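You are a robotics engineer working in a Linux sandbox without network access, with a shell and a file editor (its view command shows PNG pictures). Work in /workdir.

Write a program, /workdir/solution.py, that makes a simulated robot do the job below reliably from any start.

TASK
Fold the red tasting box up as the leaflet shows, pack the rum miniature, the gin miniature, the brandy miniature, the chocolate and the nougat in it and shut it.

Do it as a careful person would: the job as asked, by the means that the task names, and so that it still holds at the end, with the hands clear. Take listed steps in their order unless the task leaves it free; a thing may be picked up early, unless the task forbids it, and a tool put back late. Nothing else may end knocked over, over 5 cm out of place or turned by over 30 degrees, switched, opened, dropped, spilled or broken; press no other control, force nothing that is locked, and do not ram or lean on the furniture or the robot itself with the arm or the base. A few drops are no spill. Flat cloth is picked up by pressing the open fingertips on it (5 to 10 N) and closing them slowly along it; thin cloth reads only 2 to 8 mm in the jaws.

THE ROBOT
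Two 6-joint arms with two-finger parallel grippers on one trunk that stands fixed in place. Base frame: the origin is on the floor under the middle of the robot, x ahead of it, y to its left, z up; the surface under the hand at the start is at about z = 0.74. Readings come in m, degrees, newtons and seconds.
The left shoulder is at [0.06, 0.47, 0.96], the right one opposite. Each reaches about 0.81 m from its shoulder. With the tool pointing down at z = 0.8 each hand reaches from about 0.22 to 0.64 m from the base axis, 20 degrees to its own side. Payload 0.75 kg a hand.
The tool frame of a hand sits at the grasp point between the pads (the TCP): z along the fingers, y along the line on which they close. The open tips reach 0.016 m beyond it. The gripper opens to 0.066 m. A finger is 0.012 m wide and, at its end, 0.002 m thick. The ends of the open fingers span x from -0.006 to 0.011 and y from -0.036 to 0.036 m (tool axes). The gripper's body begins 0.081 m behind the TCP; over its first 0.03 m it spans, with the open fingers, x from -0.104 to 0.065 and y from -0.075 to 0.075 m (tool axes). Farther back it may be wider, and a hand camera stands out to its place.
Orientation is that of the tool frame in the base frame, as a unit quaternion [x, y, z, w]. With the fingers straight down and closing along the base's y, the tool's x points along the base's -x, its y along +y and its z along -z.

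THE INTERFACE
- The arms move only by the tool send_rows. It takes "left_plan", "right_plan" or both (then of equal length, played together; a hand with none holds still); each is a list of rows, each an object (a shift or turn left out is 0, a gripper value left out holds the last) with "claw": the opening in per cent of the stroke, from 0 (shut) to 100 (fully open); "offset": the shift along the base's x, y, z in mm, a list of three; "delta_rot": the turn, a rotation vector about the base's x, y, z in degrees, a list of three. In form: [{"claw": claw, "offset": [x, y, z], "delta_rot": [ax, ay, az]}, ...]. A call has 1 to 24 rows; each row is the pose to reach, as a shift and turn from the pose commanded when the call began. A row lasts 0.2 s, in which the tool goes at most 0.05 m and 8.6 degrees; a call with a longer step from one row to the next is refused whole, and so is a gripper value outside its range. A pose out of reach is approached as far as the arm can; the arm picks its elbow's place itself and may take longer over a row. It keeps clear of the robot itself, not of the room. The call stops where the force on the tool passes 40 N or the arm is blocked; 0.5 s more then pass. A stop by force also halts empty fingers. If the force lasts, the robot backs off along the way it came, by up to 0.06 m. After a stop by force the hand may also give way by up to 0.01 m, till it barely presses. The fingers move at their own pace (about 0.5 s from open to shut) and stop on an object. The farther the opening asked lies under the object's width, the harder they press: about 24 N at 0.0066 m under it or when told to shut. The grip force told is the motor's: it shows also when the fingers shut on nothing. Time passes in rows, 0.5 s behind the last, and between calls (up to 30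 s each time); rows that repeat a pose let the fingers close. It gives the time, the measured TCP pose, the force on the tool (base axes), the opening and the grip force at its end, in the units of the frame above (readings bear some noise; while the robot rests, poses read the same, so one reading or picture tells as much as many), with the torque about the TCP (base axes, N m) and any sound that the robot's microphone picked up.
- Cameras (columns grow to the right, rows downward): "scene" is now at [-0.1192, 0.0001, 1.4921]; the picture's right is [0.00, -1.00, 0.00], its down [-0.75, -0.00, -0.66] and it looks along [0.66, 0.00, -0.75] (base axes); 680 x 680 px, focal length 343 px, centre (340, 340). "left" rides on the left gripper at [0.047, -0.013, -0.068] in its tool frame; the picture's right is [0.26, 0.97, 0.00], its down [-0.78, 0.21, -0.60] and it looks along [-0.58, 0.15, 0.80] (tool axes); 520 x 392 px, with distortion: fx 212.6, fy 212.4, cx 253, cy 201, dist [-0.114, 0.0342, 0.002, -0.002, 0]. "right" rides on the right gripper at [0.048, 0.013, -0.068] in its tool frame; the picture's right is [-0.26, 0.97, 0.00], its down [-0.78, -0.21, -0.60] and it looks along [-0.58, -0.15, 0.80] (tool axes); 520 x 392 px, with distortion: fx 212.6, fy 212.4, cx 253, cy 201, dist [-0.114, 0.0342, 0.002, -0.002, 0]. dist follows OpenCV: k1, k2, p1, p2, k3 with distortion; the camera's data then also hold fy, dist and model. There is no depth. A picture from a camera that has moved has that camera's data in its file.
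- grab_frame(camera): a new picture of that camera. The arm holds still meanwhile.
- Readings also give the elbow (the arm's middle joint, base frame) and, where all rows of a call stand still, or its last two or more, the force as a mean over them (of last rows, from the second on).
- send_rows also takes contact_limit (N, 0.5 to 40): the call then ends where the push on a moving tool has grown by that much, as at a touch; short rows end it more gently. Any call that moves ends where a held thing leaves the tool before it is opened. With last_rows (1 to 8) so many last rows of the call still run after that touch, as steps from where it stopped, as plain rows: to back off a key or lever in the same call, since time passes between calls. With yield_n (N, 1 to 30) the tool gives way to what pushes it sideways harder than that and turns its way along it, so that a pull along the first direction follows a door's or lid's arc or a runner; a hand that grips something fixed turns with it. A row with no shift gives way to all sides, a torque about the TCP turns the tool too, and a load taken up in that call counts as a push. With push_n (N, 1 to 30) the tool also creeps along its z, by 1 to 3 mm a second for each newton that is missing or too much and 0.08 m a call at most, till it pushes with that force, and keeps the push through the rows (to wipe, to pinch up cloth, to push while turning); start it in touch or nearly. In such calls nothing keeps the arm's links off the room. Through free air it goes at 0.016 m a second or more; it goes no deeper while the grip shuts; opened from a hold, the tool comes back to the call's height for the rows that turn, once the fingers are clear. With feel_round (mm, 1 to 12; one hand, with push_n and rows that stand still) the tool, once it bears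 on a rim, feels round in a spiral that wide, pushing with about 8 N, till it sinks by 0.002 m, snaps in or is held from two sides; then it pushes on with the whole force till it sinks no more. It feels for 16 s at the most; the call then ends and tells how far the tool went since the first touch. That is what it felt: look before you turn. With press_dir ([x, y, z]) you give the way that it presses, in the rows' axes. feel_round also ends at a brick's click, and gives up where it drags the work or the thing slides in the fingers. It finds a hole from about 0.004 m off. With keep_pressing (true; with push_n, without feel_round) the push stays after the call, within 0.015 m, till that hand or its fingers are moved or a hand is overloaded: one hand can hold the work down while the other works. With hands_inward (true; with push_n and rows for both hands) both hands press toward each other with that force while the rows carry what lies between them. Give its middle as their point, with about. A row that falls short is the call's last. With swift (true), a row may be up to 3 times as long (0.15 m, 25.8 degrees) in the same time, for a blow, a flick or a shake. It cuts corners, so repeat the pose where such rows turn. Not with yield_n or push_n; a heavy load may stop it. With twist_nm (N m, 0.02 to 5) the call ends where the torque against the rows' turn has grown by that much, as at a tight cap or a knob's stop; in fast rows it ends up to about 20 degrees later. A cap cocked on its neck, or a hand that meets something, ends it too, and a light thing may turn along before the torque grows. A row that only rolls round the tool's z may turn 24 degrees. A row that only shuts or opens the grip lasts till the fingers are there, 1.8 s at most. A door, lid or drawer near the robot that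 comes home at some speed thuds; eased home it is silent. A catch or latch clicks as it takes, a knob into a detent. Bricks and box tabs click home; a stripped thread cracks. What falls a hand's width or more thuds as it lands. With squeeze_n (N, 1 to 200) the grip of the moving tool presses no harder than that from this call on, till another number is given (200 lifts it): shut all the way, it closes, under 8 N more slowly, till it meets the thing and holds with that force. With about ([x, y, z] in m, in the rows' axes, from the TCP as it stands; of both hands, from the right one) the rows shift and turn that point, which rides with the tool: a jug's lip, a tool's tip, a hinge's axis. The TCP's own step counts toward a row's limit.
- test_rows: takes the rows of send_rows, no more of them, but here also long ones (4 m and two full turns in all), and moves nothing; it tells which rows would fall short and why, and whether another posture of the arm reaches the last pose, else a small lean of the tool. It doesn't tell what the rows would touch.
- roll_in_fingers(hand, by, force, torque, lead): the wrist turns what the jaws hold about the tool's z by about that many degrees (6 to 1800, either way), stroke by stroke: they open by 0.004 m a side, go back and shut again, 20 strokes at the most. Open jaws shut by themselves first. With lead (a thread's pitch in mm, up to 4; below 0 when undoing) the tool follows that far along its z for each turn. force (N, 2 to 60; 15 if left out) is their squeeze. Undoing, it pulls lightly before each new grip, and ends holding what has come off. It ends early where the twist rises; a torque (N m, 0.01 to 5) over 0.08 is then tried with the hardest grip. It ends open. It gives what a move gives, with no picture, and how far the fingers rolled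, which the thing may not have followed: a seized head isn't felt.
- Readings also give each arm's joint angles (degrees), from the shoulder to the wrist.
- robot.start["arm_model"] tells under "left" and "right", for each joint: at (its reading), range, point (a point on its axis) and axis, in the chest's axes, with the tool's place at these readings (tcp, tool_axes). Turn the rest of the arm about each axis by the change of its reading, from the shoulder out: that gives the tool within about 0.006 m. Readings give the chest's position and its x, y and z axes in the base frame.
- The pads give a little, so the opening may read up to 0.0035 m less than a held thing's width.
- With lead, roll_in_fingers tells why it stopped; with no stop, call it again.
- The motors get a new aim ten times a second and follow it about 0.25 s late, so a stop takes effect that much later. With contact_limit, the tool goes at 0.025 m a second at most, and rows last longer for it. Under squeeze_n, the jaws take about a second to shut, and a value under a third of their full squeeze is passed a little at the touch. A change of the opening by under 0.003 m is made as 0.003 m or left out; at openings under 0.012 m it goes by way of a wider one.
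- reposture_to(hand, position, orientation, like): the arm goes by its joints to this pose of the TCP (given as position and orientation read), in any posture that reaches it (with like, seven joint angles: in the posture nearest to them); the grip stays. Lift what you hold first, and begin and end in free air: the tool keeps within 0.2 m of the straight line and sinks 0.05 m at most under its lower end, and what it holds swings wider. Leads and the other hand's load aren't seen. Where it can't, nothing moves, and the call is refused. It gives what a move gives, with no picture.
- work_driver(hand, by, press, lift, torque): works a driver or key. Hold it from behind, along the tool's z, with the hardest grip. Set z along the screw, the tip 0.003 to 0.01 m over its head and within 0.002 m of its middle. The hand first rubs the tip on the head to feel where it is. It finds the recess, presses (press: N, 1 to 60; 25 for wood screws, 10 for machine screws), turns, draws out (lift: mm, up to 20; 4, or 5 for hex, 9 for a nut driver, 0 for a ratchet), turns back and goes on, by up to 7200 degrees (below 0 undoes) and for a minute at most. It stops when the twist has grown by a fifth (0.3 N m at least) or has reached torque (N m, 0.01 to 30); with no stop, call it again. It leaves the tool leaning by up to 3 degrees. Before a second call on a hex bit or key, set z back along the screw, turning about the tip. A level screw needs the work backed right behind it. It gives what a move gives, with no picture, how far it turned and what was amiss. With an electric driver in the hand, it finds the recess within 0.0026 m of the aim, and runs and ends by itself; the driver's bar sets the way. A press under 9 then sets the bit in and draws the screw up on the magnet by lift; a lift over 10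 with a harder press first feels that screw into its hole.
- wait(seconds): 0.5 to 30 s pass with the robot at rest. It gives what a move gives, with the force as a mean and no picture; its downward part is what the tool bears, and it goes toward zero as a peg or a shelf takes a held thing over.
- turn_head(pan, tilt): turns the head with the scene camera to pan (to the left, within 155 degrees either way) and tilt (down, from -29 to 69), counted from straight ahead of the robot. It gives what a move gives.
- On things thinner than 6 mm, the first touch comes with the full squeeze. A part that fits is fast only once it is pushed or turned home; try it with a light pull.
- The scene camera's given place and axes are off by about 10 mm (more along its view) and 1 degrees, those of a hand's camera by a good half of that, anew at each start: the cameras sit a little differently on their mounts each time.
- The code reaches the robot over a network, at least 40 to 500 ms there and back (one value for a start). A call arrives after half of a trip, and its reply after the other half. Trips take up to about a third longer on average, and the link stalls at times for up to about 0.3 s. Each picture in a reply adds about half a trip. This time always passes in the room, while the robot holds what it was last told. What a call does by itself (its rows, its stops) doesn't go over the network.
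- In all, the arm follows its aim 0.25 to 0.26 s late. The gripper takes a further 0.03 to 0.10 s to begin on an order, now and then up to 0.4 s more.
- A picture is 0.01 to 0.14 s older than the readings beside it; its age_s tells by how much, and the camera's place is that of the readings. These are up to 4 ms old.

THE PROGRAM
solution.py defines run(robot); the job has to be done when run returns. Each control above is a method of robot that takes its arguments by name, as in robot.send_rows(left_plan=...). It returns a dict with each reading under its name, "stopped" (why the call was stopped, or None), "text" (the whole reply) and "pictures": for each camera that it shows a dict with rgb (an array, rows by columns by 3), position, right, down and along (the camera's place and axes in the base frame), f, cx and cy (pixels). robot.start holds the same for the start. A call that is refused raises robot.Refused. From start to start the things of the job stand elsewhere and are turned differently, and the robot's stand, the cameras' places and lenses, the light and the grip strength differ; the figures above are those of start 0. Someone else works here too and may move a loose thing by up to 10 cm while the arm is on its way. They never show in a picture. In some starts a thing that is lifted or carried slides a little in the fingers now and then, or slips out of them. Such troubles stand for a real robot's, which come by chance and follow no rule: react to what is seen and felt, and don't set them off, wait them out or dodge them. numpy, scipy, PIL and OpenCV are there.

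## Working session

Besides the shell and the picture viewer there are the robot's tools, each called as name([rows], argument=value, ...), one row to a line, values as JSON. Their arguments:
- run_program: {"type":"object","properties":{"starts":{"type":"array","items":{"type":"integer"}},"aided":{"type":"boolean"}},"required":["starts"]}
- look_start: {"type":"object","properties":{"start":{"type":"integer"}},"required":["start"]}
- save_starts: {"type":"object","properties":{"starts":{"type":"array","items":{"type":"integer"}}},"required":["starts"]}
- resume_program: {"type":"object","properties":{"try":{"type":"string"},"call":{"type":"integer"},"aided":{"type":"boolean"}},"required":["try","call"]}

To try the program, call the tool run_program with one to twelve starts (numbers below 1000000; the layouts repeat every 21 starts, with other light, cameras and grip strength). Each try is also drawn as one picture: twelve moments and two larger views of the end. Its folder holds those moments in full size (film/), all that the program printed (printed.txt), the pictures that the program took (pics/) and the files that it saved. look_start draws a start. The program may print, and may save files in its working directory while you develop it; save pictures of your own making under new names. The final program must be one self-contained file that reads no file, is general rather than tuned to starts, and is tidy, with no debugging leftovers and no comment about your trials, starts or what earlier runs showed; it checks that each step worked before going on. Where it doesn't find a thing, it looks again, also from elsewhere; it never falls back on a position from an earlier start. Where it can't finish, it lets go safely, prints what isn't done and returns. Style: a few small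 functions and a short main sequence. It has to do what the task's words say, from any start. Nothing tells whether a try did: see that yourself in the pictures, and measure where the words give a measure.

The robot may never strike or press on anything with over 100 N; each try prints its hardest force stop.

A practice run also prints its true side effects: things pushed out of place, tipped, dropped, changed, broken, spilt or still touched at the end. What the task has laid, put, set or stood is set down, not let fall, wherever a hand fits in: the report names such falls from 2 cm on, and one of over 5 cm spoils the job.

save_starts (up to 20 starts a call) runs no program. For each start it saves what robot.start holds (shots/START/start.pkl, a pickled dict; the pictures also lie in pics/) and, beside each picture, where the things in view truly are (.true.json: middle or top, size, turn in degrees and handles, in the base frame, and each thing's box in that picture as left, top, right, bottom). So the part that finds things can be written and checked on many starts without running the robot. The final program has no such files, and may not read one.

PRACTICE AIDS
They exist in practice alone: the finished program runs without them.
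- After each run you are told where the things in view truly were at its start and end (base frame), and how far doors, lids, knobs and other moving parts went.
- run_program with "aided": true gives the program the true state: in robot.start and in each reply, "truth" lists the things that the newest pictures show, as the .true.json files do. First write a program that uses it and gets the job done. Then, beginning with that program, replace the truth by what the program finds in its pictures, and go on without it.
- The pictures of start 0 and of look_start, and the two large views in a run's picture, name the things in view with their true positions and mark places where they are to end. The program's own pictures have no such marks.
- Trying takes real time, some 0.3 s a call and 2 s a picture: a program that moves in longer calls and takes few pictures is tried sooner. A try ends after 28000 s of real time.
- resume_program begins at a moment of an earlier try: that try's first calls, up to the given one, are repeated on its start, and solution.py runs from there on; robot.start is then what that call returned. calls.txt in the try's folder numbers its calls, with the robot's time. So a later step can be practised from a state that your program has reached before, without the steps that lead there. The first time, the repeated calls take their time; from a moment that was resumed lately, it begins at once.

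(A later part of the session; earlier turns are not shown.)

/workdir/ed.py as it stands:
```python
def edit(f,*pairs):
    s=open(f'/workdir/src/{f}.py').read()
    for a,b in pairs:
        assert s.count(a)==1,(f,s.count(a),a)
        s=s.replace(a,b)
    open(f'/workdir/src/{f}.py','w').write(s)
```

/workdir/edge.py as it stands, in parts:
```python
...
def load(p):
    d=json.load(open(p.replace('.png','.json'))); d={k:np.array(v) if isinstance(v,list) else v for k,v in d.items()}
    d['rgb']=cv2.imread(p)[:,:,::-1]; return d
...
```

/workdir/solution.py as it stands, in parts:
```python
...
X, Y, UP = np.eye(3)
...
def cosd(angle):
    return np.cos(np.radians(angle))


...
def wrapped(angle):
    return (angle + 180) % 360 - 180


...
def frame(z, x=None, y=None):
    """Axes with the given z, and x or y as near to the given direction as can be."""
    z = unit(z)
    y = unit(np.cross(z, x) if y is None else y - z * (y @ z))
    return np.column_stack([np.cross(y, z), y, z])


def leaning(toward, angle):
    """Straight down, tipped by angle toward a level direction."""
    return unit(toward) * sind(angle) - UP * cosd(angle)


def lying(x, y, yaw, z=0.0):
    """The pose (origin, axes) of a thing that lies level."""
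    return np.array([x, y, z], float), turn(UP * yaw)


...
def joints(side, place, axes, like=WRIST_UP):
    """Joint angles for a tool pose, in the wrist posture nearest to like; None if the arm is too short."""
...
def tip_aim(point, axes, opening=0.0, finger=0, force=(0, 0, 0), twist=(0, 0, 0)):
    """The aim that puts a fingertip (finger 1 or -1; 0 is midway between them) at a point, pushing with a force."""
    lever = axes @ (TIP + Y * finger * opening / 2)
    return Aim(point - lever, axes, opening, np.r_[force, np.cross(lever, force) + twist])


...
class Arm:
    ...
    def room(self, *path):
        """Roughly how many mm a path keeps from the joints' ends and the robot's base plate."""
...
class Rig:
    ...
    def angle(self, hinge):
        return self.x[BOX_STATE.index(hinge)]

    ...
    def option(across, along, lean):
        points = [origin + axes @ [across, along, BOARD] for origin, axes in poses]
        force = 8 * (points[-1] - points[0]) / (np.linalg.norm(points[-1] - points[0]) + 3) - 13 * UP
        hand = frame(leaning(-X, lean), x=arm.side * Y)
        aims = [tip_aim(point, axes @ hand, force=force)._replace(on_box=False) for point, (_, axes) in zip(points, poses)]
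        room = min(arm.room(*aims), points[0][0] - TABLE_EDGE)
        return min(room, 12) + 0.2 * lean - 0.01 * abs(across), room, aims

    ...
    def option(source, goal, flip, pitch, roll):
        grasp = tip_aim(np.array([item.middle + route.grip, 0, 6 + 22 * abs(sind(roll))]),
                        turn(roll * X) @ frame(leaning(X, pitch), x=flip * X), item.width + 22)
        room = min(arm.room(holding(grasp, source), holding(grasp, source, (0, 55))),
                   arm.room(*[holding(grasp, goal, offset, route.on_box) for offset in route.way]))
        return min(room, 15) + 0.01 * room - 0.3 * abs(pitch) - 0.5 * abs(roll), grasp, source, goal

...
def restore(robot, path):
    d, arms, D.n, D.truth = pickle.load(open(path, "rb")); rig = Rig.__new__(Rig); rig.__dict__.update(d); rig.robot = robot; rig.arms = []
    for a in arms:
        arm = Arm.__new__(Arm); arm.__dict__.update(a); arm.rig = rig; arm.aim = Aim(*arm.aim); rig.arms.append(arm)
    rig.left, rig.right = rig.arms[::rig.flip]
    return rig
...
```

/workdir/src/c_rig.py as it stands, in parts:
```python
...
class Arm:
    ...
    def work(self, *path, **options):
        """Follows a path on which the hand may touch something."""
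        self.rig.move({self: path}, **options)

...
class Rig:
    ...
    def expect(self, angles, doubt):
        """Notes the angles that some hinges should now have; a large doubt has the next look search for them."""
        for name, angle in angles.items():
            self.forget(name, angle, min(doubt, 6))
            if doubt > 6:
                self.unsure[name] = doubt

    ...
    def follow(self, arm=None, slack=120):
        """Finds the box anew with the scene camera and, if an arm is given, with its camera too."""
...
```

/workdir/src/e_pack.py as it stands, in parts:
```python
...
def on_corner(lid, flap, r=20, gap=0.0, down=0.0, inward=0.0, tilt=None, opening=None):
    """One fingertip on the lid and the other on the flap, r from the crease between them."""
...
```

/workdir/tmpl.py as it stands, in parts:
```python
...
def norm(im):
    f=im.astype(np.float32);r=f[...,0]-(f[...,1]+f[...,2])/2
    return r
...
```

```bash
cd /workdir && cat > drags.py <<'E'
import sys,re,glob
for f in sorted(glob.glob(f'runs/{sys.argv[1]}*/trace.txt')):
    L=[l for l in open(f) if ' e[' in l]; print('##',f[5:-10])
    for i,l in enumerate(L[:-2]):
        if all(k.split()[1].startswith('bring') for k in L[i:i+3]) and not L[i-1].split()[1].startswith('bring'):
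            j=i
            while L[j+1].split()[1].startswith('bring'): j+=1
            box=lambda l:l.split('|')[2].split('!!')[0].strip()
            hands=lambda l:' '.join(m[0]+m[1]+' F'+m[2] for m in re.findall(r'([LR])(\[.*?\]) e\[.*?\] F(\[.*?\])',l))
            print(l.split()[0],l.split()[1][6:],box(L[i-1]),'->',box(L[j]),'  ',hands(L[i]),' => ',hands(L[j-1]), 'OOR' if any('reach' in k for k in L[i:j+1]) else '')
E
python3 drags.py 085_start0; python3 drags.py 085_start2;python3 drags.py 085_start7; python3 drags.py 085_start10 ; python3 drags.py 085_start33
```

```text
## 085_start0
108 fold_up<fold_sides 395 -125 43 -> 414 -121 43    R[-1 -36 3] F[-13 1 21]  =>  R[16 -45 3] F[2 0 11] 
114 fold_up<fold_sides 414 -121 43 -> 412 -120 43    R[-1 -35 3] F[-1 -4 15]  =>  R[-4 -30 3] F[6 -4 12] 
120 fold_up<fold_sides 412 -120 43 -> 411 -119 43    R[0 -31 3] F[-5 -3 18]  =>  R[-1 -27 3] F[4 -3 13] 
126 fold_up<fold_sides 411 -119 43 -> 412 -119 43    R[-2 -31 3] F[-9 -3 19]  =>  R[0 -28 4] F[2 -4 13] 
132 fold_up<fold_sides 412 -119 43 -> 410 -118 43    R[1 -32 3] F[-2 -4 20]  =>  R[1 -28 3] F[3 -5 13] 
138 fold_up<fold_sides 410 -118 43 -> 410 -116 43    R[0 -31 3] F[-9 -3 18]  =>  R[4 -28 4] F[1 -4 14] 
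144 fold_up<fold_sides 410 -116 43 -> 411 -114 43    R[-2 -30 3] F[-12 -2 18]  =>  R[4 -28 4] F[-1 -4 14] 
150 fold_up<fold_sides 411 -114 43 -> 410 -113 43    R[2 -31 3] F[1 -3 15]  =>  R[4 -30 4] F[0 -5 14] 
165 fold_up<fold_sides 410 -113 43 -> 424 -122 31    R[0 -36 3] F[7 2 19] L[62 215 3] F[-3 3 19]  =>  R[-8 -50 3] F[4 2 14] L[221 90 -1] F[-8 11 13] 
173 fold_up<fold_sides 424 -122 31 -> 426 -112 22    R[-1 -35 3] F[0 -5 17] L[-1 219 3] F[-5 8 24]  =>  R[-4 -22 4] F[3 -4 12] L[141 181 2] F[-7 9 11] 
180 fold_up<fold_sides 426 -112 22 -> 428 -111 19    R[-1 -32 3] F[5 0 19] L[-33 218 3] F[-6 9 21]  =>  R[-6 -33 3] F[4 0 13] L[81 199 3] F[-8 5 11] 
187 fold_up<fold_sides 428 -111 19 -> 430 -113 13    R[0 -34 3] F[-1 -2 18] L[-1 217 3] F[-5 3 16]  =>  R[-7 -35 3] F[3 0 14] L[102 190 2] F[-9 8 10] 
194 fold_up<fold_sides 430 -113 13 -> 435 -108 9    R[-5 -33 3] F[-3 -5 20] L[-63 217 3] F[-6 6 22]  =>  R[-7 -32 4] F[7 0 12] L[18 223 2] F[-10 5 12] 
201 fold_up<fold_sides 435 -108 9 -> 438 -114 4    R[-5 -31 3] F[-3 0 21] L[-34 214 3] F[-6 3 15]  =>  R[-11 -40 3] F[8 4 13] L[18 206 3] F[-11 5 11] 
224 fold_up<fold_sides 449 -109 5 -> 448 -110 5    R[-2 -36 3] F[-2 -4 21] L[-2 213 3] F[-5 7 18]  =>  R[-13 -38 3] F[10 3 11] L[-1 213 3] F[-8 7 12] 
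231 fold_up<fold_sides 448 -110 5 -> 446 -110 4    R[-2 -34 3] F[3 0 19] L[-2 217 3] F[-2 3 13]  =>  R[-17 -35 3] F[10 3 12] L[-1 217 2] F[-8 8 12] 
257 fold_up<fold_sides 452 -108 4 -> 442 -111 3    R[1 -35 3] F[2 -2 18] L[-1 214 3] F[5 3 17]  =>  R[-18 -38 3] F[11 3 12] L[-6 213 3] F[2 3 12] 
296 fold_up<fold_sides 446 -105 4 -> 343 -95 2    R[0 -36 3] F[3 -3 19] L[-1 214 3] F[4 1 20]  =>  R[-111 -18 3] F[9 0 14] L[-95 234 3] F[9 -4 12] 
356 fold_ears<attempt 324 -85 -3 -> 365 5 -1    R[-1 -151 4] F[-6 -9 21] L[-2 216 3] F[-5 2 22]  =>  R[51 -49 3] F[-4 -9 11] L[25 313 2] F[1 -8 11] 
619 fold_up<crease_wings_and_flap 377 -8 1 -> 448 24 1    R[-30 -36 3] F[-5 -3 15] L[1 216 3] F[-8 3 20]  =>  R[41 -6 3] F[-9 -10 14] L[76 248 3] F[-9 1 11] 
671 raise_back<attempt 450 18 -1 -> 389 23 1    R[-30 -35 2] F[2 -3 18] L[1 214 2] F[8 -1 18]  =>  R[-89 -35 3] F[8 3 13] L[-66 219 3] F[9 -2 11] 
## 085_start2
144 fold_up<fold_sides 405 -64 36 -> 432 -109 13    L[62 215 4] F[-2 6 21] R[-30 -38 3] F[-6 2 21]  =>  L[172 80 4] F[-4 12 12] R[-55 -79 4] F[3 1 12] 
151 fold_up<fold_sides 432 -109 13 -> 431 -117 4    L[-30 216 4] F[-6 5 16] R[-1 -37 4] F[3 -1 18]  =>  L[15 208 4] F[-10 5 10] R[-13 -44 4] F[9 2 10] 
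206 fold_up<fold_sides 438 -108 5 -> 347 -101 4    L[1 213 4] F[4 2 18] R[-2 -36 3] F[5 -1 20]  =>  L[-95 235 4] F[3 0 13] R[-102 -21 3] F[11 -1 13] 
213 fold_up<fold_sides 347 -101 4 -> 340 -94 2    L[1 215 4] F[-2 -1 18] R[-2 -36 3] F[1 -4 18]  =>  L[1 220 4] F[0 -4 12] R[-13 -31 3] F[7 -2 13] 
275 fold_ears<attempt 332 -83 0 -> 366 9 1    L[1 214 4] F[-4 -2 19] R[-2 -149 3] F[-4 -7 20]  =>  L[31 311 4] F[0 -7 12] R[34 -57 3] F[-3 -8 10] 
467 fold_up<crease_wings_and_flap 366 16 6 -> 359 22 1    L[0 216 4] F[-8 5 22] R[-31 -37 3] F[3 -6 14]  =>  L[8 219 4] F[-8 3 13] R[-35 -32 3] F[2 -5 10] 
554 fold_up<crease_wings_and_flap 367 9 4 -> 449 16 2    L[-1 213 4] F[-8 3 18] R[-29 -34 3] F[-7 -4 18]  =>  L[91 221 3] F[-8 2 12] R[47 -29 3] F[-5 0 14] 
606 raise_back<attempt 450 12 0 -> 385 19 1    L[-2 217 3] F[-1 3 22] R[-31 -34 3] F[6 0 22]  =>  L[-69 225 3] F[9 -1 12] R[-94 -30 3] F[7 3 13] 
## 085_start7
109 fold_up<fold_sides 452 -78 33 -> 439 -120 3    L[0 215 4] F[-4 5 18] R[-29 -151 4] F[2 -1 19]  =>  L[87 151 4] F[-4 2 12] R[-147 -134 4] F[9 -2 12] 
133 fold_up<fold_sides 450 -113 6 -> 444 -119 2    L[0 214 4] F[-2 2 20] R[1 -36 4] F[4 0 19]  =>  L[6 209 4] F[-2 2 13] R[-15 -42 4] F[11 3 10] 
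170 fold_up<fold_sides 456 -115 3 -> 439 -119 1    L[1 215 4] F[6 0 19] R[1 -36 5] F[5 0 20]  =>  L[-8 214 4] F[8 -2 12] R[-19 -38 5] F[11 2 12] 
195 fold_up<fold_sides 438 -115 2 -> 356 -104 3    L[0 214 4] F[2 4 20] R[1 -36 5] F[2 -4 19]  =>  L[-98 234 4] F[5 -2 13] R[-93 -22 4] F[11 0 13] 
202 fold_up<fold_sides 356 -104 3 -> 346 -99 1    L[0 215 3] F[0 1 21] R[-1 -39 4] F[0 -7 23]  =>  L[-3 219 4] F[3 -4 13] R[-12 -35 4] F[9 0 13] 
266 fold_ears<attempt 337 -90 -1 -> 373 3 0    L[0 215 4] F[0 -4 21] R[-1 -151 4] F[-4 -7 18]  =>  L[28 314 4] F[0 -6 11] R[38 -52 3] F[-4 -9 12] 
360 fold_up<fold_front 376 18 0 -> 366 5 0    L[0 215 4] F[1 6 22] R[-29 -36 2] F[4 3 19]  =>  L[-10 204 4] F[4 5 11] R[-39 -50 2] F[6 7 13] 
479 fold_up<crease_wings_and_flap 365 -2 6 -> 371 20 1    L[-1 216 3] F[-5 1 21] R[-30 -37 2] F[-4 -10 18]  =>  L[23 233 4] F[-8 -1 11] R[-29 -17 2] F[-3 -9 11] 
546 fold_up<crease_wings_and_flap 377 10 2 -> 452 16 1    L[0 215 4] F[-6 2 19] R[-28 -35 2] F[-6 -3 19]  =>  L[82 222 4] F[-10 3 12] R[46 -32 3] F[-9 -5 12] 
594 raise_back<attempt 456 7 -1 -> 393 17 0    L[1 216 4] F[7 -1 20] R[-32 -35 3] F[3 -3 18]  =>  L[-69 225 3] F[11 -2 12] R[-92 -29 2] F[8 1 13] 
## 085_start10
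128 fold_up<fold_sides 330 -12 25 -> 424 -104 4    L[60 215 3] F[-4 4 15] R[-1 -37 3] F[-5 2 18]  =>  L[206 19 2] F[-7 15 14] R[36 -196 4] F[5 2 12] 
136 fold_up<fold_sides 424 -104 4 -> 433 -122 2    L[-31 215 3] F[-9 9 18] R[0 -38 3] F[-3 1 22]  =>  L[-11 201 3] F[-11 10 11] R[2 -54 3] F[2 6 11] 
201 fold_up<fold_sides 441 -119 3 -> 337 -100 2    L[-1 216 3] F[1 5 18] R[0 -37 4] F[1 -5 20]  =>  L[-96 242 3] F[9 -4 12] R[-110 -9 3] F[8 1 12] 
252 fold_ears<attempt 339 -92 0 -> 366 4 0    L[-2 218 3] F[-6 2 23] R[-2 -151 3] F[-6 -7 21]  =>  L[28 314 2] F[2 -7 12] R[26 -54 3] F[-5 -9 12] 
517 fold_up<crease_wings_and_flap 377 0 4 -> 447 14 1    L[-2 215 3] F[-10 2 18] R[-30 -36 2] F[-7 -4 18]  =>  L[84 228 3] F[-8 2 12] R[36 -25 2] F[-8 -4 12] 
568 raise_back<attempt 453 8 0 -> 384 17 0    L[-1 215 2] F[5 0 19] R[-31 -36 2] F[5 -2 22]  =>  L[-69 224 2] F[10 -3 12] R[-97 -30 2] F[8 1 13] 
## 085_start33
103 fold_up<fold_sides 370 4 -13 -> 422 -109 -2    L[0 214 3] F[-3 7 17] R[0 -34 3] F[-1 5 18]  =>  L[36 102 3] F[-3 7 11] R[96 -139 2] F[-1 8 12] 
127 fold_up<fold_sides 442 -102 1 -> 430 -113 1    L[0 213 3] F[2 6 20] R[0 -38 2] F[5 3 19]  =>  L[-9 205 3] F[-2 9 12] R[-15 -48 3] F[8 6 12] 
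162 fold_up<fold_sides 442 -110 1 -> 430 -114 1    L[-1 216 3] F[-3 10 20] R[1 -37 2] F[0 -2 19]  =>  L[-6 213 3] F[9 0 13] R[-12 -41 2] F[10 4 11] 
188 fold_up<fold_sides 428 -111 0 -> 337 -99 1    L[0 215 3] F[6 0 19] R[1 -35 3] F[1 -4 18]  =>  L[-97 232 3] F[9 -3 13] R[-95 -21 3] F[9 1 13] 
264 fold_ears<attempt 316 -91 -4 -> 360 4 -1    L[-1 214 3] F[-3 -4 20] R[-2 -149 3] F[-3 -6 15]  =>  L[27 317 3] F[1 -7 14] R[52 -47 3] F[-5 -10 13] 
497 fold_up<crease_wings_and_flap 369 5 5 -> 367 14 1    L[0 216 3] F[-5 2 19] R[-31 -33 3] F[4 -4 16]  =>  L[10 223 3] F[-8 1 12] R[-35 -25 3] F[4 -3 12] 
550 fold_up<crease_wings_and_flap 375 3 2 -> 443 17 0    L[0 216 3] F[-6 3 17] R[-29 -35 3] F[-4 0 20]  =>  L[74 231 3] F[-8 2 11] R[37 -22 3] F[-10 -7 13] 
596 raise_back<attempt 449 11 -1 -> 386 18 1    L[0 216 3] F[4 0 20] R[-33 -34 3] F[1 -5 19]  =>  L[-73 223 3] F[9 -1 12] R[-96 -30 3] F[6 -1 12] 
```

```bash
cd /workdir && python3 - <<'E'
from ed import edit
edit('d_fold',
('''def drag_path(rig, arm, goal):
    """The room that a shut hand has to press on the box and drag it to a goal, and its path, with trailing fingers if it can."""
''','''def drag_path(rig, arm, along, goal):
    """The room that a shut hand has to press on the box and drag it to a goal, and its path; the fingers trail if they can."""
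'''),
('''    def option(across, along, lean):''','''    def option(across, lean):'''),
('''    inside = 5 if 20 < rig.angle("front") < 80 else -35
    alongs = (inside + 250,) if arm is rig.left else (inside, -150) if rig.angle("inner") < 5 else (inside,)
    return max((option(across, along, lean) for along in alongs for across in (0, -30, 30, -62, 62) for lean in (0, 20)),
               key=lambda o: o[0])[1:]
''','''    return max((option(across, lean) for across in (0, -30, 30, -62, 62) for lean in (0, 20)), key=lambda o: o[0])[1:]


def drag_paths(rig, goal):
    """The paths of the hands that have room to drag. They press on flat panels, far apart so that they can turn the box."""
    spans = [(215, -150), (150, -150)] if rig.angle("inner") < 5 else []
    spans.append((255, 5) if 20 < rig.angle("front") < 80 else (215, -35))
    ways = max(({arm: drag_path(rig, arm, along, goal) for arm, along in zip((rig.left, rig.right), span)} for span in spans),
               key=lambda ways: sum(min(room, 5) for room, _ in ways.values()))
    return {arm: path for arm, (room, path) in ways.items() if room >= min(0, max(room for room, _ in ways.values()))}
'''),
('''        ways = {arm: drag_path(rig, arm, before + (1.05 + 0.15 * tries) * ([x, y, 0] - before)) for arm in rig.arms}
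        paths = {arm: path for arm, (room, path) in ways.items() if room >= min(0, max(way[0] for way in ways.values()))}
''','''        paths = drag_paths(rig, before + (1.05 + 0.15 * tries) * ([x, y, 0] - before))
'''))
E
./mk; cat > dp.py <<'E'
import sys,glob,pickle,numpy as np
sys.path.insert(0,'.')
import solution as S
seen=set()
for f in sorted(glob.glob('runs/085_*/ck2.pkl')):
    rig=S.restore(None,f); out=f[9:-8]+' '+str(rig.box[:3].round())
    for tries in (0,3):
        b=rig.box[:3].copy(); P=S.drag_paths(rig,b+(1.05+.15*tries)*([430,-118,0]-b)); o,R=S.lying(*b)
        out+='  | '+' '.join('LR'[a is rig.right]+str(((p[0].place+p[0].axes@S.TIP-o)@R)[:2].round())+f' {a.room(*p):.0f} l{np.degrees(np.arccos(-p[0].axes[2,2])):.0f}' for a,p in P.items())
    print(out)
# all layouts' truths with start 3's arms
import json
rig=S.restore(None,'runs/085_start3/ck2.pkl')
for s in range(21):
    try: T=json.load(open(glob.glob(f'shots/{s}/pics/*scene*.true.json')[0]))
    except Exception as e: print(s,'none'); continue
    T=T if isinstance(T,list) else T.get('things',T)
    t=[t for t in T if t['name']=='red tasting box'][0]; yaw=t['yaw']; flip=1 if S.cosd(yaw)>0 else -1
    rig.x[:3]=b=np.array([t['centre'][0]*1000,t['centre'][1]*1000*flip,S.wrapped(yaw if flip>0 else 180-yaw)])
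    P=S.drag_paths(rig,b+1.05*([430,-118,0]-b)); o,R=S.lying(*b)
    print(s,b.round(),' '.join('LR'[a is rig.right]+str(((p[0].place+p[0].axes@S.TIP-o)@R)[:2].round())+f' {a.room(*p):.0f} l{np.degrees(np.arccos(-p[0].axes[2,2])):.0f}' for a,p in P.items()))
E
python3 dp.py
```

```text
start0 [ 392. -130.   42.]  | R[  -0. -150.] 32 l20  | R[  -0. -150.] 32 l20
start10 [332. -12.  25.]  | L[ 62. 215.] 0 l0 R[   0. -150.] 47 l20  | R[   0. -150.] 47 l20
start11 [370. -76.  11.]  | L[  0. 215.] 13 l20 R[  -0. -150.] 74 l20  | L[  0. 215.] 25 l0 R[  -0. -150.] 72 l20
start13 [325. -81.  -2.]  | L[  0. 215.] 12 l20 R[   0. -150.] 72 l20  | L[  0. 215.] 27 l0 R[   0. -150.] 50 l20
start2 [407. -68.  36.]  | L[ 62. 215.] 20 l0 R[ -30. -150.] 30 l20  | R[ -30. -150.] 30 l20
start3 [435. -12.  26.]  | L[-30. 215.] 30 l20 R[ -62. -150.] 36 l20  | L[-30. 215.] 16 l0 R[ -62. -150.] 36 l20
start30 [ 338. -178.   17.]  | L[ 62. 215.] 20 l0 R[   0. -150.] 71 l20  | R[   0. -150.] 58 l20
start33 [374.   2. -14.]  | L[  0. 215.] 13 l20 R[   0. -150.] 74 l20  | L[-62. 215.] 17 l20 R[   0. -150.] 63 l20
start5 [ 444. -104.    9.]  | L[ -0. 215.] 17 l20 R[  -0. -150.] 52 l20  | L[-30. 215.] 26 l20 R[  -0. -150.] 52 l20
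start7 [446. -78.  33.]  | L[ -0. 215.] 10 l20 R[ -30. -150.] 12 l20  | L[ -0. 215.] 17 l0 R[ -30. -150.] 12 l20
0 [ 395. -125.   43.] R[  -0. -150.] 29 l20
1 [ 404. -103.   -5.] L[  0. 215.] 16 l20 R[   0. -150.] 76 l20
2 [405. -64.  36.] L[ 62. 215.] 20 l0 R[ -30. -150.] 33 l20
3 [428. -13.  26.] L[-30. 215.] 30 l20 R[ -30. -150.] 15 l20
4 [442. -86. -10.] L[-30. 215.] 14 l20 R[   0. -150.] 76 l20
5 [ 446. -106.    9.] L[ -0. 215.] 15 l20 R[   0. -150.] 52 l20
6 [426. -88.  -7.] L[-30. 215.] 33 l20 R[   0. -150.] 76 l20
7 [452. -78.  33.] L[-30. 215.] 31 l20 R[ -30. -150.] 12 l20
8 [461. -58.   7.] L[ -0. 215.] 14 l20 R[  -0. -150.] 32 l20
9 [ 330. -185.   17.] L[ 62. 215.] 24 l0 R[   0. -150.] 76 l20
10 [330. -12.  25.] R[  -0. -150.] 52 l20
11 [367. -79.  10.] L[  0. 215.] 11 l20 R[  -0. -150.] 76 l20
12 [370.   4. -13.] L[ -0. 215.] 12 l20 R[   0. -150.] 75 l20
13 [316. -79.  -2.] L[ -0. 215.] 11 l20 R[  -0. -150.] 68 l20
14 [ 390. -223.    4.] L[-62. 215.] 16 l20 R[   0. -150.] 75 l20
15 [449.  41. -20.] L[-30. 215.] 33 l20 R[   0. -150.] 52 l20
16 [ 455. -156.  -16.] L[-62. 215.] 33 l0 R[  -0. -150.] 76 l20
17 [387.  15.  14.] L[-30. 215.] 29 l20 R[   0. -150.] 33 l20
18 [470.  46. -11.] L[  0. 215.] 14 l20 R[   0. -150.] 21 l20
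19 [399. -24.  -4.] L[  0. 215.] 13 l20 R[  -0. -150.] 72 l20
20 [426. -53. -11.] L[ -0. 215.] 15 l20 R[   0. -150.] 76 l20
```

```bash
cd /workdir && cat > dp2.py <<'E'
import sys,glob,pickle,numpy as np
sys.path.insert(0,'.')
from solution import *
for f in ('runs/085_start0/ck2.pkl','runs/085_start10/ck2.pkl'):
    rig=restore(None,f); b=rig.box[:3].copy(); arm=rig.left
    goal=b+1.05*([430,-118,0]-b); poses=[lying(*s) for s in np.linspace(b,goal,9)]
    for along in (215,150):
      for across in (-30,0,30,62):
        for lean in (0,20):
            points=[o+a@[across,along,3] for o,a in poses]; hand=frame(leaning(-X,lean),x=arm.side*Y)
            force = 8 * (points[-1] - points[0]) / (np.linalg.norm(points[-1] - points[0]) + 3) - 13 * UP
            aims=[tip_aim(p,a@hand,force=force)._replace(on_box=False) for p,(_,a) in zip(points,poses)]
            q=lambda a:(lambda q: None if q is None else q.round())(joints(1,a.place,a.axes))
            print(along,across,lean,points[0][:2].round(),points[-1][:2].round(),[round(arm.room(a)) for a in aims[::2]],q(aims[0]),q(aims[-1]))
E
python3 dp2.py
```

```text
215 -30 0 [225.   9.] [410.  99.] [-32, -6, 16, 73, 67] [70. 44. 83. -0. 54. 22.] [ 47.  47.  76.  -0.  57. -45.]
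215 -30 20 [225.   9.] [410.  99.] [-21, 14, 51, 55, 29] [62. 42. 89. 27. 47. -5.] [ 42.  60.  52.  13.  84. -54.]
215 0 0 [248.  29.] [440.  97.] [-18, -6, 45, 72, 55] [67. 42. 86. -0. 52. 19.] [ 45.  51.  68.  -0.  61. -47.]
215 0 20 [248.  29.] [440.  97.] [1, 25, 66, 44, 6] [58. 41. 91. 27. 47. -8.] [ 40.  67.  37.  12.  92. -54.]
215 30 0 [270.  50.] [470.  96.] [-6, 19, 73, 64, 41] [63. 41. 89. -0. 51. 15.] [ 43.  56.  58.  -0.  66. -49.]
215 30 20 [270.  50.] [470.  96.] [14, 50, 59, 31, -200] [ 54.  40.  93.  27.  48. -12.] None
215 62 0 [294.  71.] [502.  95.] [-5, 46, 73, 53, 20] [60. 40. 91. -0. 50. 11.] [ 41.  63.  44.  -0.  73. -52.]
215 62 20 [294.  71.] [502.  95.] [22, 74, 51, 11, -200] [ 50.  40.  93.  27.  49. -16.] None
150 -30 0 [269. -39.] [407.  34.] [-6, 1, 39, 48, 38] [68. 55. 59. -0. 66. 20.] [ 52.  57.  56.  -0.  67. -40.]
150 -30 20 [269. -39.] [407.  34.] [14, 33, 36, 16, -200] [60. 52. 68. 23. 58. -0.] None
150 0 0 [291. -19.] [437.  33.] [-6, 26, 48, 39, 21] [65. 53. 64. -0. 63. 17.] [ 49.  62.  45.  -0.  73. -43.]
150 0 20 [291. -19.] [437.  33.] [20, 46, 28, -6, -200] [57. 51. 70. 24. 58. -4.] None
150 30 0 [314.   1.] [467.  31.] [14, 52, 43, 27, -7] [62. 51. 67. -0. 62. 13.] [ 47.  72.  26.  -0.  82. -45.]
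150 30 20 [314.   1.] [467.  31.] [42, 43, 18, -200, -200] [54. 51. 71. 24. 58. -7.] None
150 62 0 [337.  23.] [499.  30.] [38, 51, 36, 8, -200] [58. 50. 69. -0. 60. 10.] None
150 62 20 [337.  23.] [499.  30.] [59, 39, 3, -200, -200] [ 50.  50.  72.  23.  59. -10.] None
215 -30 0 [214. 170.] [410.  92.] [-32, -6, 21, 76, 65] [ 63.  24. 123.  -0.  33.  -2.] [ 47.  48.  74.  -0.  58. -44.]
215 -30 20 [214. 170.] [410.  92.] [-19, 13, 57, 64, 27] [ 51.  27. 120.  30.  41. -38.] [ 42.  61.  50.  13.  84. -52.]
215 0 0 [241. 182.] [440.  92.] [-15, -4, 50, 82, 53] [ 58.  24. 122.  -0.  33.  -7.] [ 45.  52.  66.  -0.  62. -46.]
215 0 20 [241. 182.] [440.  92.] [8, 31, 82, 53, 4] [ 46.  28. 118.  28.  44. -41.] [ 40.  69.  34.  12.  93. -52.]
215 30 0 [268. 195.] [470.  91.] [-6, 25, 79, 73, 39] [ 53.  25. 121.  -0.  34. -12.] [ 43.  57.  56.  -0.  67. -48.]
215 30 20 [268. 195.] [470.  91.] [13, 60, 74, 40, -200] [ 42.  29. 116.  26.  46. -43.] None
215 62 0 [297. 209.] [502.  90.] [0, 55, 90, 61, 18] [ 48.  26. 119.  -0.  35. -17.] [ 41.  64.  42.  -0.  74. -50.]
215 62 20 [297. 209.] [502.  90.] [34, 90, 64, 22, -200] [ 37.  31. 113.  24.  49. -45.] None
150 -30 0 [241. 111.] [408.  27.] [-14, -6, 34, 63, 34] [ 63.  32. 107.  -0.  41.  -2.] [ 52.  58.  53.  -0.  69. -39.]
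150 -30 20 [241. 111.] [408.  27.] [9, 24, 64, 33, -200] [ 53.  35. 105.  27.  48. -31.] None
150 0 0 [268. 124.] [438.  27.] [-6, 17, 64, 54, 17] [ 59.  32. 107.  -0.  41.  -6.] [ 50.  64.  41.  -0.  75. -42.]
150 0 20 [268. 124.] [438.  27.] [14, 52, 56, 18, -200] [ 49.  35. 103.  25.  50. -34.] None
150 30 0 [295. 136.] [468.  26.] [-1, 45, 72, 43, -21] [ 55.  32. 106.  -0.  42. -10.] [ 48.  77.  16.  -0.  88. -44.]
150 30 20 [295. 136.] [468.  26.] [33, 76, 47, -7, -200] [ 45.  37. 101.  24.  52. -36.] None
150 62 0 [324. 150.] [500.  25.] [28, 76, 64, 28, -200] [ 51.  33. 104.  -0.  43. -14.] None
150 62 20 [324. 150.] [500.  25.] [61, 69, 34, -200, -200] [ 41.  38.  97.  23.  55. -38.] None
```

```bash
cd /workdir && python3 - <<'E'
from ed import edit
edit('d_fold',
('''def drag_path(rig, arm, along, goal):
    """The room that a shut hand has to press on the box and drag it to a goal, and its path; the fingers trail if they can."""
    poses = [lying(*state) for state in np.linspace(rig.box[:3], goal, 9)]
''','''def drag_path(rig, arm, along, move):
    """The room that a shut hand has to press on the box and drag it, and its path; the fingers trail if they can."""
    poses = [lying(*rig.box[:3] + t * move) for t in np.linspace(0, 1, 9)]
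'''),
('''def drag_paths(rig, goal):
    """The paths of the hands that have room to drag. They press on flat panels, far apart so that they can turn the box."""
''','''def drag_paths(rig, move):
    """Paths that drag the box by a move, or by half of it, for the hands that have room: far apart, so as to turn it too."""
'''),
('''    ways = max(({arm: drag_path(rig, arm, along, goal) for arm, along in zip((rig.left, rig.right), span)} for span in spans),
               key=lambda ways: sum(min(room, 5) for room, _ in ways.values()))
''','''    ways = max(({arm: drag_path(rig, arm, along, share * move) for arm, along in zip((rig.left, rig.right), span)}
                for share in (1, 0.5) for span in spans), key=lambda ways: sum(min(room, 5) for room, _ in ways.values()))
'''),
('''drag_paths(rig, before + (1.05 + 0.15 * tries) * ([x, y, 0] - before))''','''drag_paths(rig, (1.05 + 0.15 * tries) * ([x, y, 0] - before))'''))
E
./mk; sed -i 's/S.drag_paths(rig,b+/S.drag_paths(rig,/; s/{a.room(\*p):.0f} l/{a.room(*p):.0f} d{np.linalg.norm(p[-1].place-p[0].place):.0f} l/' dp.py; time python3 dp.py
```

```text
start0 [ 392. -130.   42.]  | L[ 30. 150.] 18 d79 l20 R[  -0. -150.] 32 d36 l20  | L[ 30. 150.] 14 d112 l0 R[  -0. -150.] 32 d50 l20
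start10 [332. -12.  25.]  | L[ 62. 150.] 34 d107 l20 R[   0. -150.] 47 d70 l20  | L[ 62. 150.] 28 d152 l0 R[   0. -150.] 47 d98 l20
start11 [370. -76.  11.]  | L[  0. 215.] 13 d112 l20 R[  -0. -150.] 74 d59 l20  | L[  0. 215.] 25 d161 l0 R[  -0. -150.] 72 d82 l20
start13 [325. -81.  -2.]  | L[  0. 215.] 12 d108 l20 R[   0. -150.] 72 d123 l20  | L[  0. 215.] 27 d154 l0 R[   0. -150.] 50 d175 l20
start2 [407. -68.  36.]  | L[ 62. 215.] 20 d173 l0 R[ -30. -150.] 30 d96 l20  | L[ 62. 215.] 19 d123 l20 R[ -30. -150.] 31 d73 l20
start3 [435. -12.  26.]  | L[-30. 215.] 30 d120 l20 R[ -62. -150.] 36 d127 l20  | L[-30. 215.] 16 d180 l0 R[ -62. -150.] 36 d172 l20
start30 [ 338. -178.   17.]  | L[ 62. 215.] 20 d175 l0 R[   0. -150.] 71 d75 l20  | L[ 62. 215.] 40 d126 l0 R[   0. -150.] 79 d52 l20
start33 [374.   2. -14.]  | L[  0. 215.] 13 d119 l20 R[   0. -150.] 74 d160 l20  | L[-62. 215.] 17 d196 l20 R[   0. -150.] 63 d227 l20
start5 [ 444. -104.    9.]  | L[ -0. 215.] 17 d24 l20 R[  -0. -150.] 52 d42 l20  | L[-30. 215.] 26 d32 l20 R[  -0. -150.] 52 d60 l20
start7 [446. -78.  33.]  | L[ -0. 215.] 10 d107 l20 R[ -30. -150.] 12 d119 l20  | L[ -0. 215.] 17 d157 l0 R[ -30. -150.] 12 d161 l20
0 [ 395. -125.   43.] L[ 30. 150.] 20 d78 l20 R[  -0. -150.] 29 d41 l20
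1 [ 404. -103.   -5.] L[  0. 215.] 16 d16 l20 R[   0. -150.] 76 d44 l20
2 [405. -64.  36.] L[ 62. 215.] 20 d178 l0 R[ -30. -150.] 33 d98 l20
3 [428. -13.  26.] L[-30. 215.] 30 d124 l20 R[ -30. -150.] 15 d133 l20
4 [442. -86. -10.] L[-30. 215.] 14 d62 l20 R[   0. -150.] 76 d38 l20
5 [ 446. -106.    9.] L[ -0. 215.] 15 d21 l20 R[   0. -150.] 52 d44 l20
6 [426. -88.  -7.] L[-30. 215.] 33 d40 l20 R[   0. -150.] 76 d39 l20
7 [452. -78.  33.] L[-30. 215.] 31 d95 l20 R[ -30. -150.] 12 d123 l20
8 [461. -58.   7.] L[ -0. 215.] 14 d62 l20 R[  -0. -150.] 32 d83 l20
9 [ 330. -185.   17.] L[ 62. 215.] 24 d183 l0 R[   0. -150.] 76 d87 l20
10 [330. -12.  25.] L[ 62. 150.] 34 d107 l20 R[  -0. -150.] 52 d71 l20
11 [367. -79.  10.] L[  0. 215.] 11 d112 l20 R[  -0. -150.] 76 d59 l20
12 [370.   4. -13.] L[ -0. 215.] 12 d122 l20 R[   0. -150.] 75 d163 l20
13 [316. -79.  -2.] L[ -0. 215.] 11 d119 l20 R[  -0. -150.] 68 d132 l20
14 [ 390. -223.    4.] L[-62. 215.] 16 d128 l20 R[   0. -150.] 75 d114 l20
15 [449.  41. -20.] L[-30. 215.] 33 d190 l20 R[   0. -150.] 52 d177 l20
16 [ 455. -156.  -16.] L[-62. 215.] 33 d95 l0 R[  -0. -150.] 76 d39 l20
17 [387.  15.  14.] L[-30. 215.] 29 d161 l20 R[   0. -150.] 33 d146 l20
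18 [470.  46. -11.] L[  0. 215.] 14 d187 l20 R[   0. -150.] 21 d174 l20
19 [399. -24.  -4.] L[  0. 215.] 13 d99 l20 R[  -0. -150.] 72 d108 l20
20 [426. -53. -11.] L[ -0. 215.] 15 d74 l20 R[   0. -150.] 76 d78 l20
real	0m11.946s
user	0m12.061s
sys	0m0.048s
```

```bash
cd /workdir && python3 - <<'E'
from ed import edit
edit('e_pack',
('''def shut(rig):
''','''def stays_shut(rig, home):
    """Looks whether a lid that went home is still down; else finds how far it has sprung back."""
    for back, lid in [(90, 90)] * home + [(48, 25)]:
        rig.expect({"back": back, "flap": 85, "near wing": 83, "far wing": 83}, 3)
        rig.expect({"lid": lid}, 25)
        rig.follow(slack=40)
        if rig.angle("lid") > 84:
            return True
    return False


def shut(rig):
'''),
('''        rig.expect({"back": 90, "flap": 88} if home else {"flap": 81, "near wing": 81, "far wing": 81}, 3)
        rig.expect({"lid": 90} if home else {"lid": 25, "back": 45}, 25)
        rig.follow()
        if home and rig.angle("lid") > 84:
            return
''','''        if stays_shut(rig, home):
            return
'''))
edit('dev',('''def checkpoint(''','''def high():
    f, count = tuck_flap, [0]
    def g(rig):
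        count[0] += 1
        if count[0] == 1: rig.right.sent = (rig.right.sent[0] - [5, 4, 12], rig.right.sent[1])
        return f(rig)
    globals()["tuck_flap"] = g
def checkpoint('''))
E
./mk 'D.resume=([85],8)' "D.faults=['high()']"
```

```text
(no output)
```

resume_program(try="085_start2", call=769, aided=true)

```text
start 2: the program ran to its end; ended at 1788 s after 47 calls; force stops 0; side effects: none; picture: runs/086_start2/film.png
truly, at the start (base frame, m): red tasting box middle [0.405, -0.064, 0.741], turned 36.0 degrees; rum miniature middle [0.299, -0.328, 0.75], turned 13.0 degrees; red tasting box inside top [0.404, -0.063, 0.743], turned 36.0 degrees; gin miniature middle [0.529, -0.354, 0.75], turned 169.0 degrees; brandy miniature middle [0.421, -0.328, 0.75], turned -94.0 degrees; chocolate middle [0.315, 0.365, 0.749], turned -138.0 degrees; nougat middle [0.49, 0.219, 0.749], turned -141.0 degrees; red tasting box back wall middle [0.346, 0.017, 0.741], turned to -0.0 degrees (shut 90.0, open 0.0); red tasting box lid middle [0.29, 0.095, 0.741], turned to -0.0 degrees (shut 90.0, open 0.0); red tasting box right back ear middle [0.448, 0.09, 0.741], turned to 0.0 degrees (shut 90.0, open 0.0); red tasting box right lid wing middle [0.381, 0.165, 0.741], turned to 0.0 degrees (shut 90.0, open 0.0); red tasting box left back ear middle [0.245, -0.057, 0.741], turned to 0.0 degrees (shut 90.0, open 0.0); red tasting box left lid wing middle [0.195, 0.029, 0.741], turned to 0.0 degrees (shut 90.0, open 0.0); red tasting box lid flap middle [0.236, 0.168, 0.741], turned to 0.0 degrees (shut 90.0, open 0.0); red tasting box right side middle [0.507, 0.01, 0.741], turned to 0.0 degrees (shut 90.0, open 0.0); red tasting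 box left side middle [0.304, -0.138, 0.741], turned to 0.0 degrees (shut 90.0, open 0.0)
truly, at the end (base frame, m): red tasting box middle [0.389, 0.01, 0.741], turned 3.0 degrees; red tasting box inside top [0.389, 0.012, 0.743], turned 3.0 degrees; gin miniature middle [0.336, -0.006, 0.753], turned 2.0 degrees; brandy miniature middle [0.39, -0.002, 0.753], turned 3.0 degrees; chocolate middle [0.432, 0.066, 0.752], turned -179.0 degrees; nougat middle [0.34, 0.06, 0.752], turned 4.0 degrees; red tasting box back wall middle [0.385, 0.086, 0.766], turned to 90.3 degrees (shut 90.0, open 0.0); red tasting box left back ear middle [0.311, 0.079, 0.766], turned to 89.8 degrees (shut 90.0, open 0.0); red tasting box wall top middle [0.393, -0.063, 0.79], turned to 90.2 degrees (shut 90.0, open 0.0); red tasting box left front ear middle [0.32, -0.067, 0.766], turned to 89.6 degrees (shut 90.0, open 0.0); red tasting box front wall middle [0.393, -0.067, 0.766], turned to 89.4 degrees (shut 90.0, open 0.0); red tasting box right back ear middle [0.46, 0.087, 0.766], turned to 89.8 degrees (shut 90.0, open 0.0); red tasting box inner wall middle [0.393, -0.06, 0.766], turned to 89.0 degrees (shut 90.0, open 0.0); red tasting box lid flap middle [0.393, -0.056, 0.763], turned to 88.1 degrees (shut 90.0, open 0.0)
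truly, parts that move: red tasting box back wall turns from 90 (shut) to 0 (open) degrees: -0 at the start, -1.8 to 90.5 on the way, 90.3 at the end; red tasting box lid turns from 90 (shut) to 0 (open) degrees: -0 at the start, -1.8 to 92.2 on the way, 92.2 at the end; red tasting box right back ear turns from 90 (shut) to 0 (open) degrees: 0 at the start, -7.2 to 150 on the way, 89.8 at the end; red tasting box right lid wing turns from 90 (shut) to 0 (open) degrees: 0 at the start, 0 to 139 on the way, 87.8 at the end; red tasting box left back ear turns from 90 (shut) to 0 (open) degrees: 0 at the start, -4 to 150 on the way, 89.8 at the end; red tasting box left lid wing turns from 90 (shut) to 0 (open) degrees: 0 at the start, 0 to 137.4 on the way, 87.1 at the end; red tasting box lid flap turns from 90 (shut) to 0 (open) degrees: 0 at the start, 0 to 136.9 on the way, 88.1 at the end; red tasting box right side turns from 90 (shut) to 0 (open) degrees: 0 at the start, 0 to 139.4 on the way, 89.4 at the end
high()
DONE
8@769 fr89 ri90 in89 ba90 fl88 nfe90 nbe90 fbe90 real 1249s (moves 104 pics 3)
```

```bash
cd /workdir && ls runs | tail -3 && ./t5 086_start2 795 840 | cut -c1-220; grep -c "" solution.py; grep -n "def stays_shut" -A10 src/e_pack.py
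```

```text
085_start5
085_start7
086_start2
795 hand_lid_over R[30 -44 113] e[0 0 -1] F[5 7 1] w34.7 g0 | fr89 ri90 in89 li59 fl80 ns89 nfe90 nw87 fw87 | 389 13 4 
796 hand_lid_over L[-78 107 146] e[-1 -3 2] F[2 -4 -1] w66.0 g0 | fr89 ri90 in89 li59 fl80 nw87 fs89 ffe90 fw87 | 389 13 4 
799 hand_lid_over L[32 102 38] e[2 -1 2] F[-3 3 2] w51.7 g0 | fr89 ri90 in89 ba90 li58 fl80 ffe90 fw87 | 389 13 4 
800 FIT s 289/404 0.97 box [391.6 7.9 2.7] err [2.6 -5.1 -1.3] fr88/89 ri96/90 in93/89 ba89/90 li57/58 fl88/80 ns90 nfe89 nw90 fs89 ffe88/90 fw87/87
802 hand_lid_over L[32 86 35] e[2 3 -1] F[-3 5 2] w51.7 g0 | fr89 ri90 in89 ba90 li58 fl80 fw87 | 389 13 4 
803 tuck_flap<g R[34 -45 108] e[4 4 8] F[6 6 0] w32.9 g1 | fr89 ri90 in89 ba90 li60 fl81 ffe90 fw87 | 389 12 4 
804 tuck_flap<g L[32 85 36] e[2 2 0] F[-3 7 1] w51.7 g0 R[36 -41 104] e[6 4 11] F[5 1 1] w24.4 g1 | fr89 ri90 in89 ba90 li61 fl113 ffe90 fw87 | 389 12 4 
805 tuck_flap<g R[34 -50 74] e[4 4 8] F[1 0 3] w26.0 g3 | fr89 ri90 in89 ba90 li75 fl113 ffe90 fw87 | 389 11 3 
806 tuck_flap<g L[31 82 36] e[1 -1 0] F[-3 1 1] w51.7 g0 R[33 -62 78] e[3 4 6] F[-6 -4 2] w45.5 g1 | fr89 ri90 in89 ba90 li76 fl97 ffe90 fw88 | 389 10 3 
807 tuck_flap<g R[30 -68 48] e[0 0 -3] F[0 0 2] w45.5 g0 | fr89 ri90 in89 ba90 li92 fl89 ffe90 fw88 | 389 10 3 
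808 wait<tuck_flap<g R[30 -69 47] e[0 -1 -4] F[0 0 2] w45.8 g1 | fr89 ri90 in89 ba90 li92 fl88 ffe90 fw88 | 389 10 3 
809 attempt L[32 201 135] e[2 -2 -1] F[3 -3 -2] w51.7 g0 | fr89 ri90 in89 li92 fl88 nfe90 fs89 ffe90 fw88 | 389 10 3 
816 FIT s 406/467 0.99 box [390.9 6.6 2.5] err [1.9 -3.4 -0.5] fr88/89 ri96/90 in93/89 ba88/90 li91 fl85/88 ns90 nfe89/90 nw79 fs89 ffe88 fw83
1689
305:def stays_shut(rig, home):
306-    """Looks whether a lid that went home is still down; else finds how far it has sprung back."""
307-    for back, lid in [(90, 90)] * home + [(48, 25)]:
308-        rig.expect({"back": back, "flap": 85, "near wing": 83, "far wing": 83}, 3)
309-        rig.expect({"lid": lid}, 25)
310-        rig.follow(slack=40)
311-        if rig.angle("lid") > 84:
312-            return True
313-    return False
314-
315-
```

```bash
cd /workdir && python3 - <<'E'
from ed import edit
edit('dev',('''        if count[0] == 1: rig.right.sent = (rig.right.sent[0] - [5, 4, 12], rig.right.sent[1])
        return f(rig)
''','''        if count[0] > 3: return f(rig)
        rig.right.work(on_corner(66, 100, down=2), on_corner(78, 110, down=2), on_corner(62, 81), on_corner(60, 70, gap=2), step=6)
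        return False
'''))
E
./mk 'D.resume=([85],8)' "D.faults=['high()']"
```

```text
(no output)
```

resume_program(try="085_start2", call=769, aided=true)

```text
start 2: the program ran to its end; ended at 1962 s after 122 calls; force stops 0; side effects: none; picture: runs/087_start2/film.png
truly, at the start (base frame, m): red tasting box middle [0.405, -0.064, 0.741], turned 36.0 degrees; rum miniature middle [0.299, -0.328, 0.75], turned 13.0 degrees; red tasting box inside top [0.404, -0.063, 0.743], turned 36.0 degrees; gin miniature middle [0.529, -0.354, 0.75], turned 169.0 degrees; brandy miniature middle [0.421, -0.328, 0.75], turned -94.0 degrees; chocolate middle [0.315, 0.365, 0.749], turned -138.0 degrees; nougat middle [0.49, 0.219, 0.749], turned -141.0 degrees; red tasting box back wall middle [0.346, 0.017, 0.741], turned to -0.0 degrees (shut 90.0, open 0.0); red tasting box lid middle [0.29, 0.095, 0.741], turned to -0.0 degrees (shut 90.0, open 0.0); red tasting box right back ear middle [0.448, 0.09, 0.741], turned to 0.0 degrees (shut 90.0, open 0.0); red tasting box right lid wing middle [0.381, 0.165, 0.741], turned to 0.0 degrees (shut 90.0, open 0.0); red tasting box left back ear middle [0.245, -0.057, 0.741], turned to 0.0 degrees (shut 90.0, open 0.0); red tasting box left lid wing middle [0.195, 0.029, 0.741], turned to 0.0 degrees (shut 90.0, open 0.0); red tasting box lid flap middle [0.236, 0.168, 0.741], turned to 0.0 degrees (shut 90.0, open 0.0); red tasting box right side middle [0.507, 0.01, 0.741], turned to 0.0 degrees (shut 90.0, open 0.0); red tasting box left side middle [0.304, -0.138, 0.741], turned to 0.0 degrees (shut 90.0, open 0.0)
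truly, at the end (base frame, m): red tasting box middle [0.434, -0.082, 0.741], turned 11.0 degrees; rum miniature middle [0.49, -0.088, 0.753], turned 12.0 degrees; gin miniature middle [0.384, -0.113, 0.753], turned 11.0 degrees; chocolate middle [0.469, -0.026, 0.752], turned -170.0 degrees; red tasting box wall top middle [0.448, -0.155, 0.79], turned to 89.6 degrees (shut 90.0, open 0.0); red tasting box lid flap middle [0.447, -0.146, 0.783], turned to 90.4 degrees (shut 90.0, open 0.0); red tasting box front wall middle [0.449, -0.158, 0.766], turned to 89.4 degrees (shut 90.0, open 0.0); red tasting box left lid wing middle [0.338, -0.098, 0.778], turned to 88.5 degrees (shut 90.0, open 0.0); red tasting box left side middle [0.335, -0.101, 0.766], turned to 91.4 degrees (shut 90.0, open 0.0); red tasting box lid middle [0.433, -0.075, 0.796], turned to 87.7 degrees (shut 90.0, open 0.0)
truly, parts that move: red tasting box back wall turns from 90 (shut) to 0 (open) degrees: -0 at the start, -0 to 90.5 on the way, 86.9 at the end; red tasting box lid turns from 90 (shut) to 0 (open) degrees: -0 at the start, -0 to 87.9 on the way, 87.7 at the end; red tasting box right back ear turns from 90 (shut) to 0 (open) degrees: 0 at the start, 0 to 87.8 on the way, 87.8 at the end; red tasting box right lid wing turns from 90 (shut) to 0 (open) degrees: 0 at the start, 0 to 82.3 on the way, 82.3 at the end; red tasting box left back ear turns from 90 (shut) to 0 (open) degrees: 0 at the start, 0 to 99.6 on the way, 89.5 at the end; red tasting box left lid wing turns from 90 (shut) to 0 (open) degrees: 0 at the start, 0 to 105.1 on the way, 88.5 at the end; red tasting box lid flap turns from 90 (shut) to 0 (open) degrees: 0 at the start, 0 to 113.6 on the way, 90.4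 at the end; red tasting box right side turns from 90 (shut) to 0 (open) degrees: 0 at the start, 0 to 91.6 on the way, 91.4 at the end
high()
DONE
8@769 fr89 ri90 li88 fl90 ns91 nw88 real 258s (moves 247 pics 8)
```

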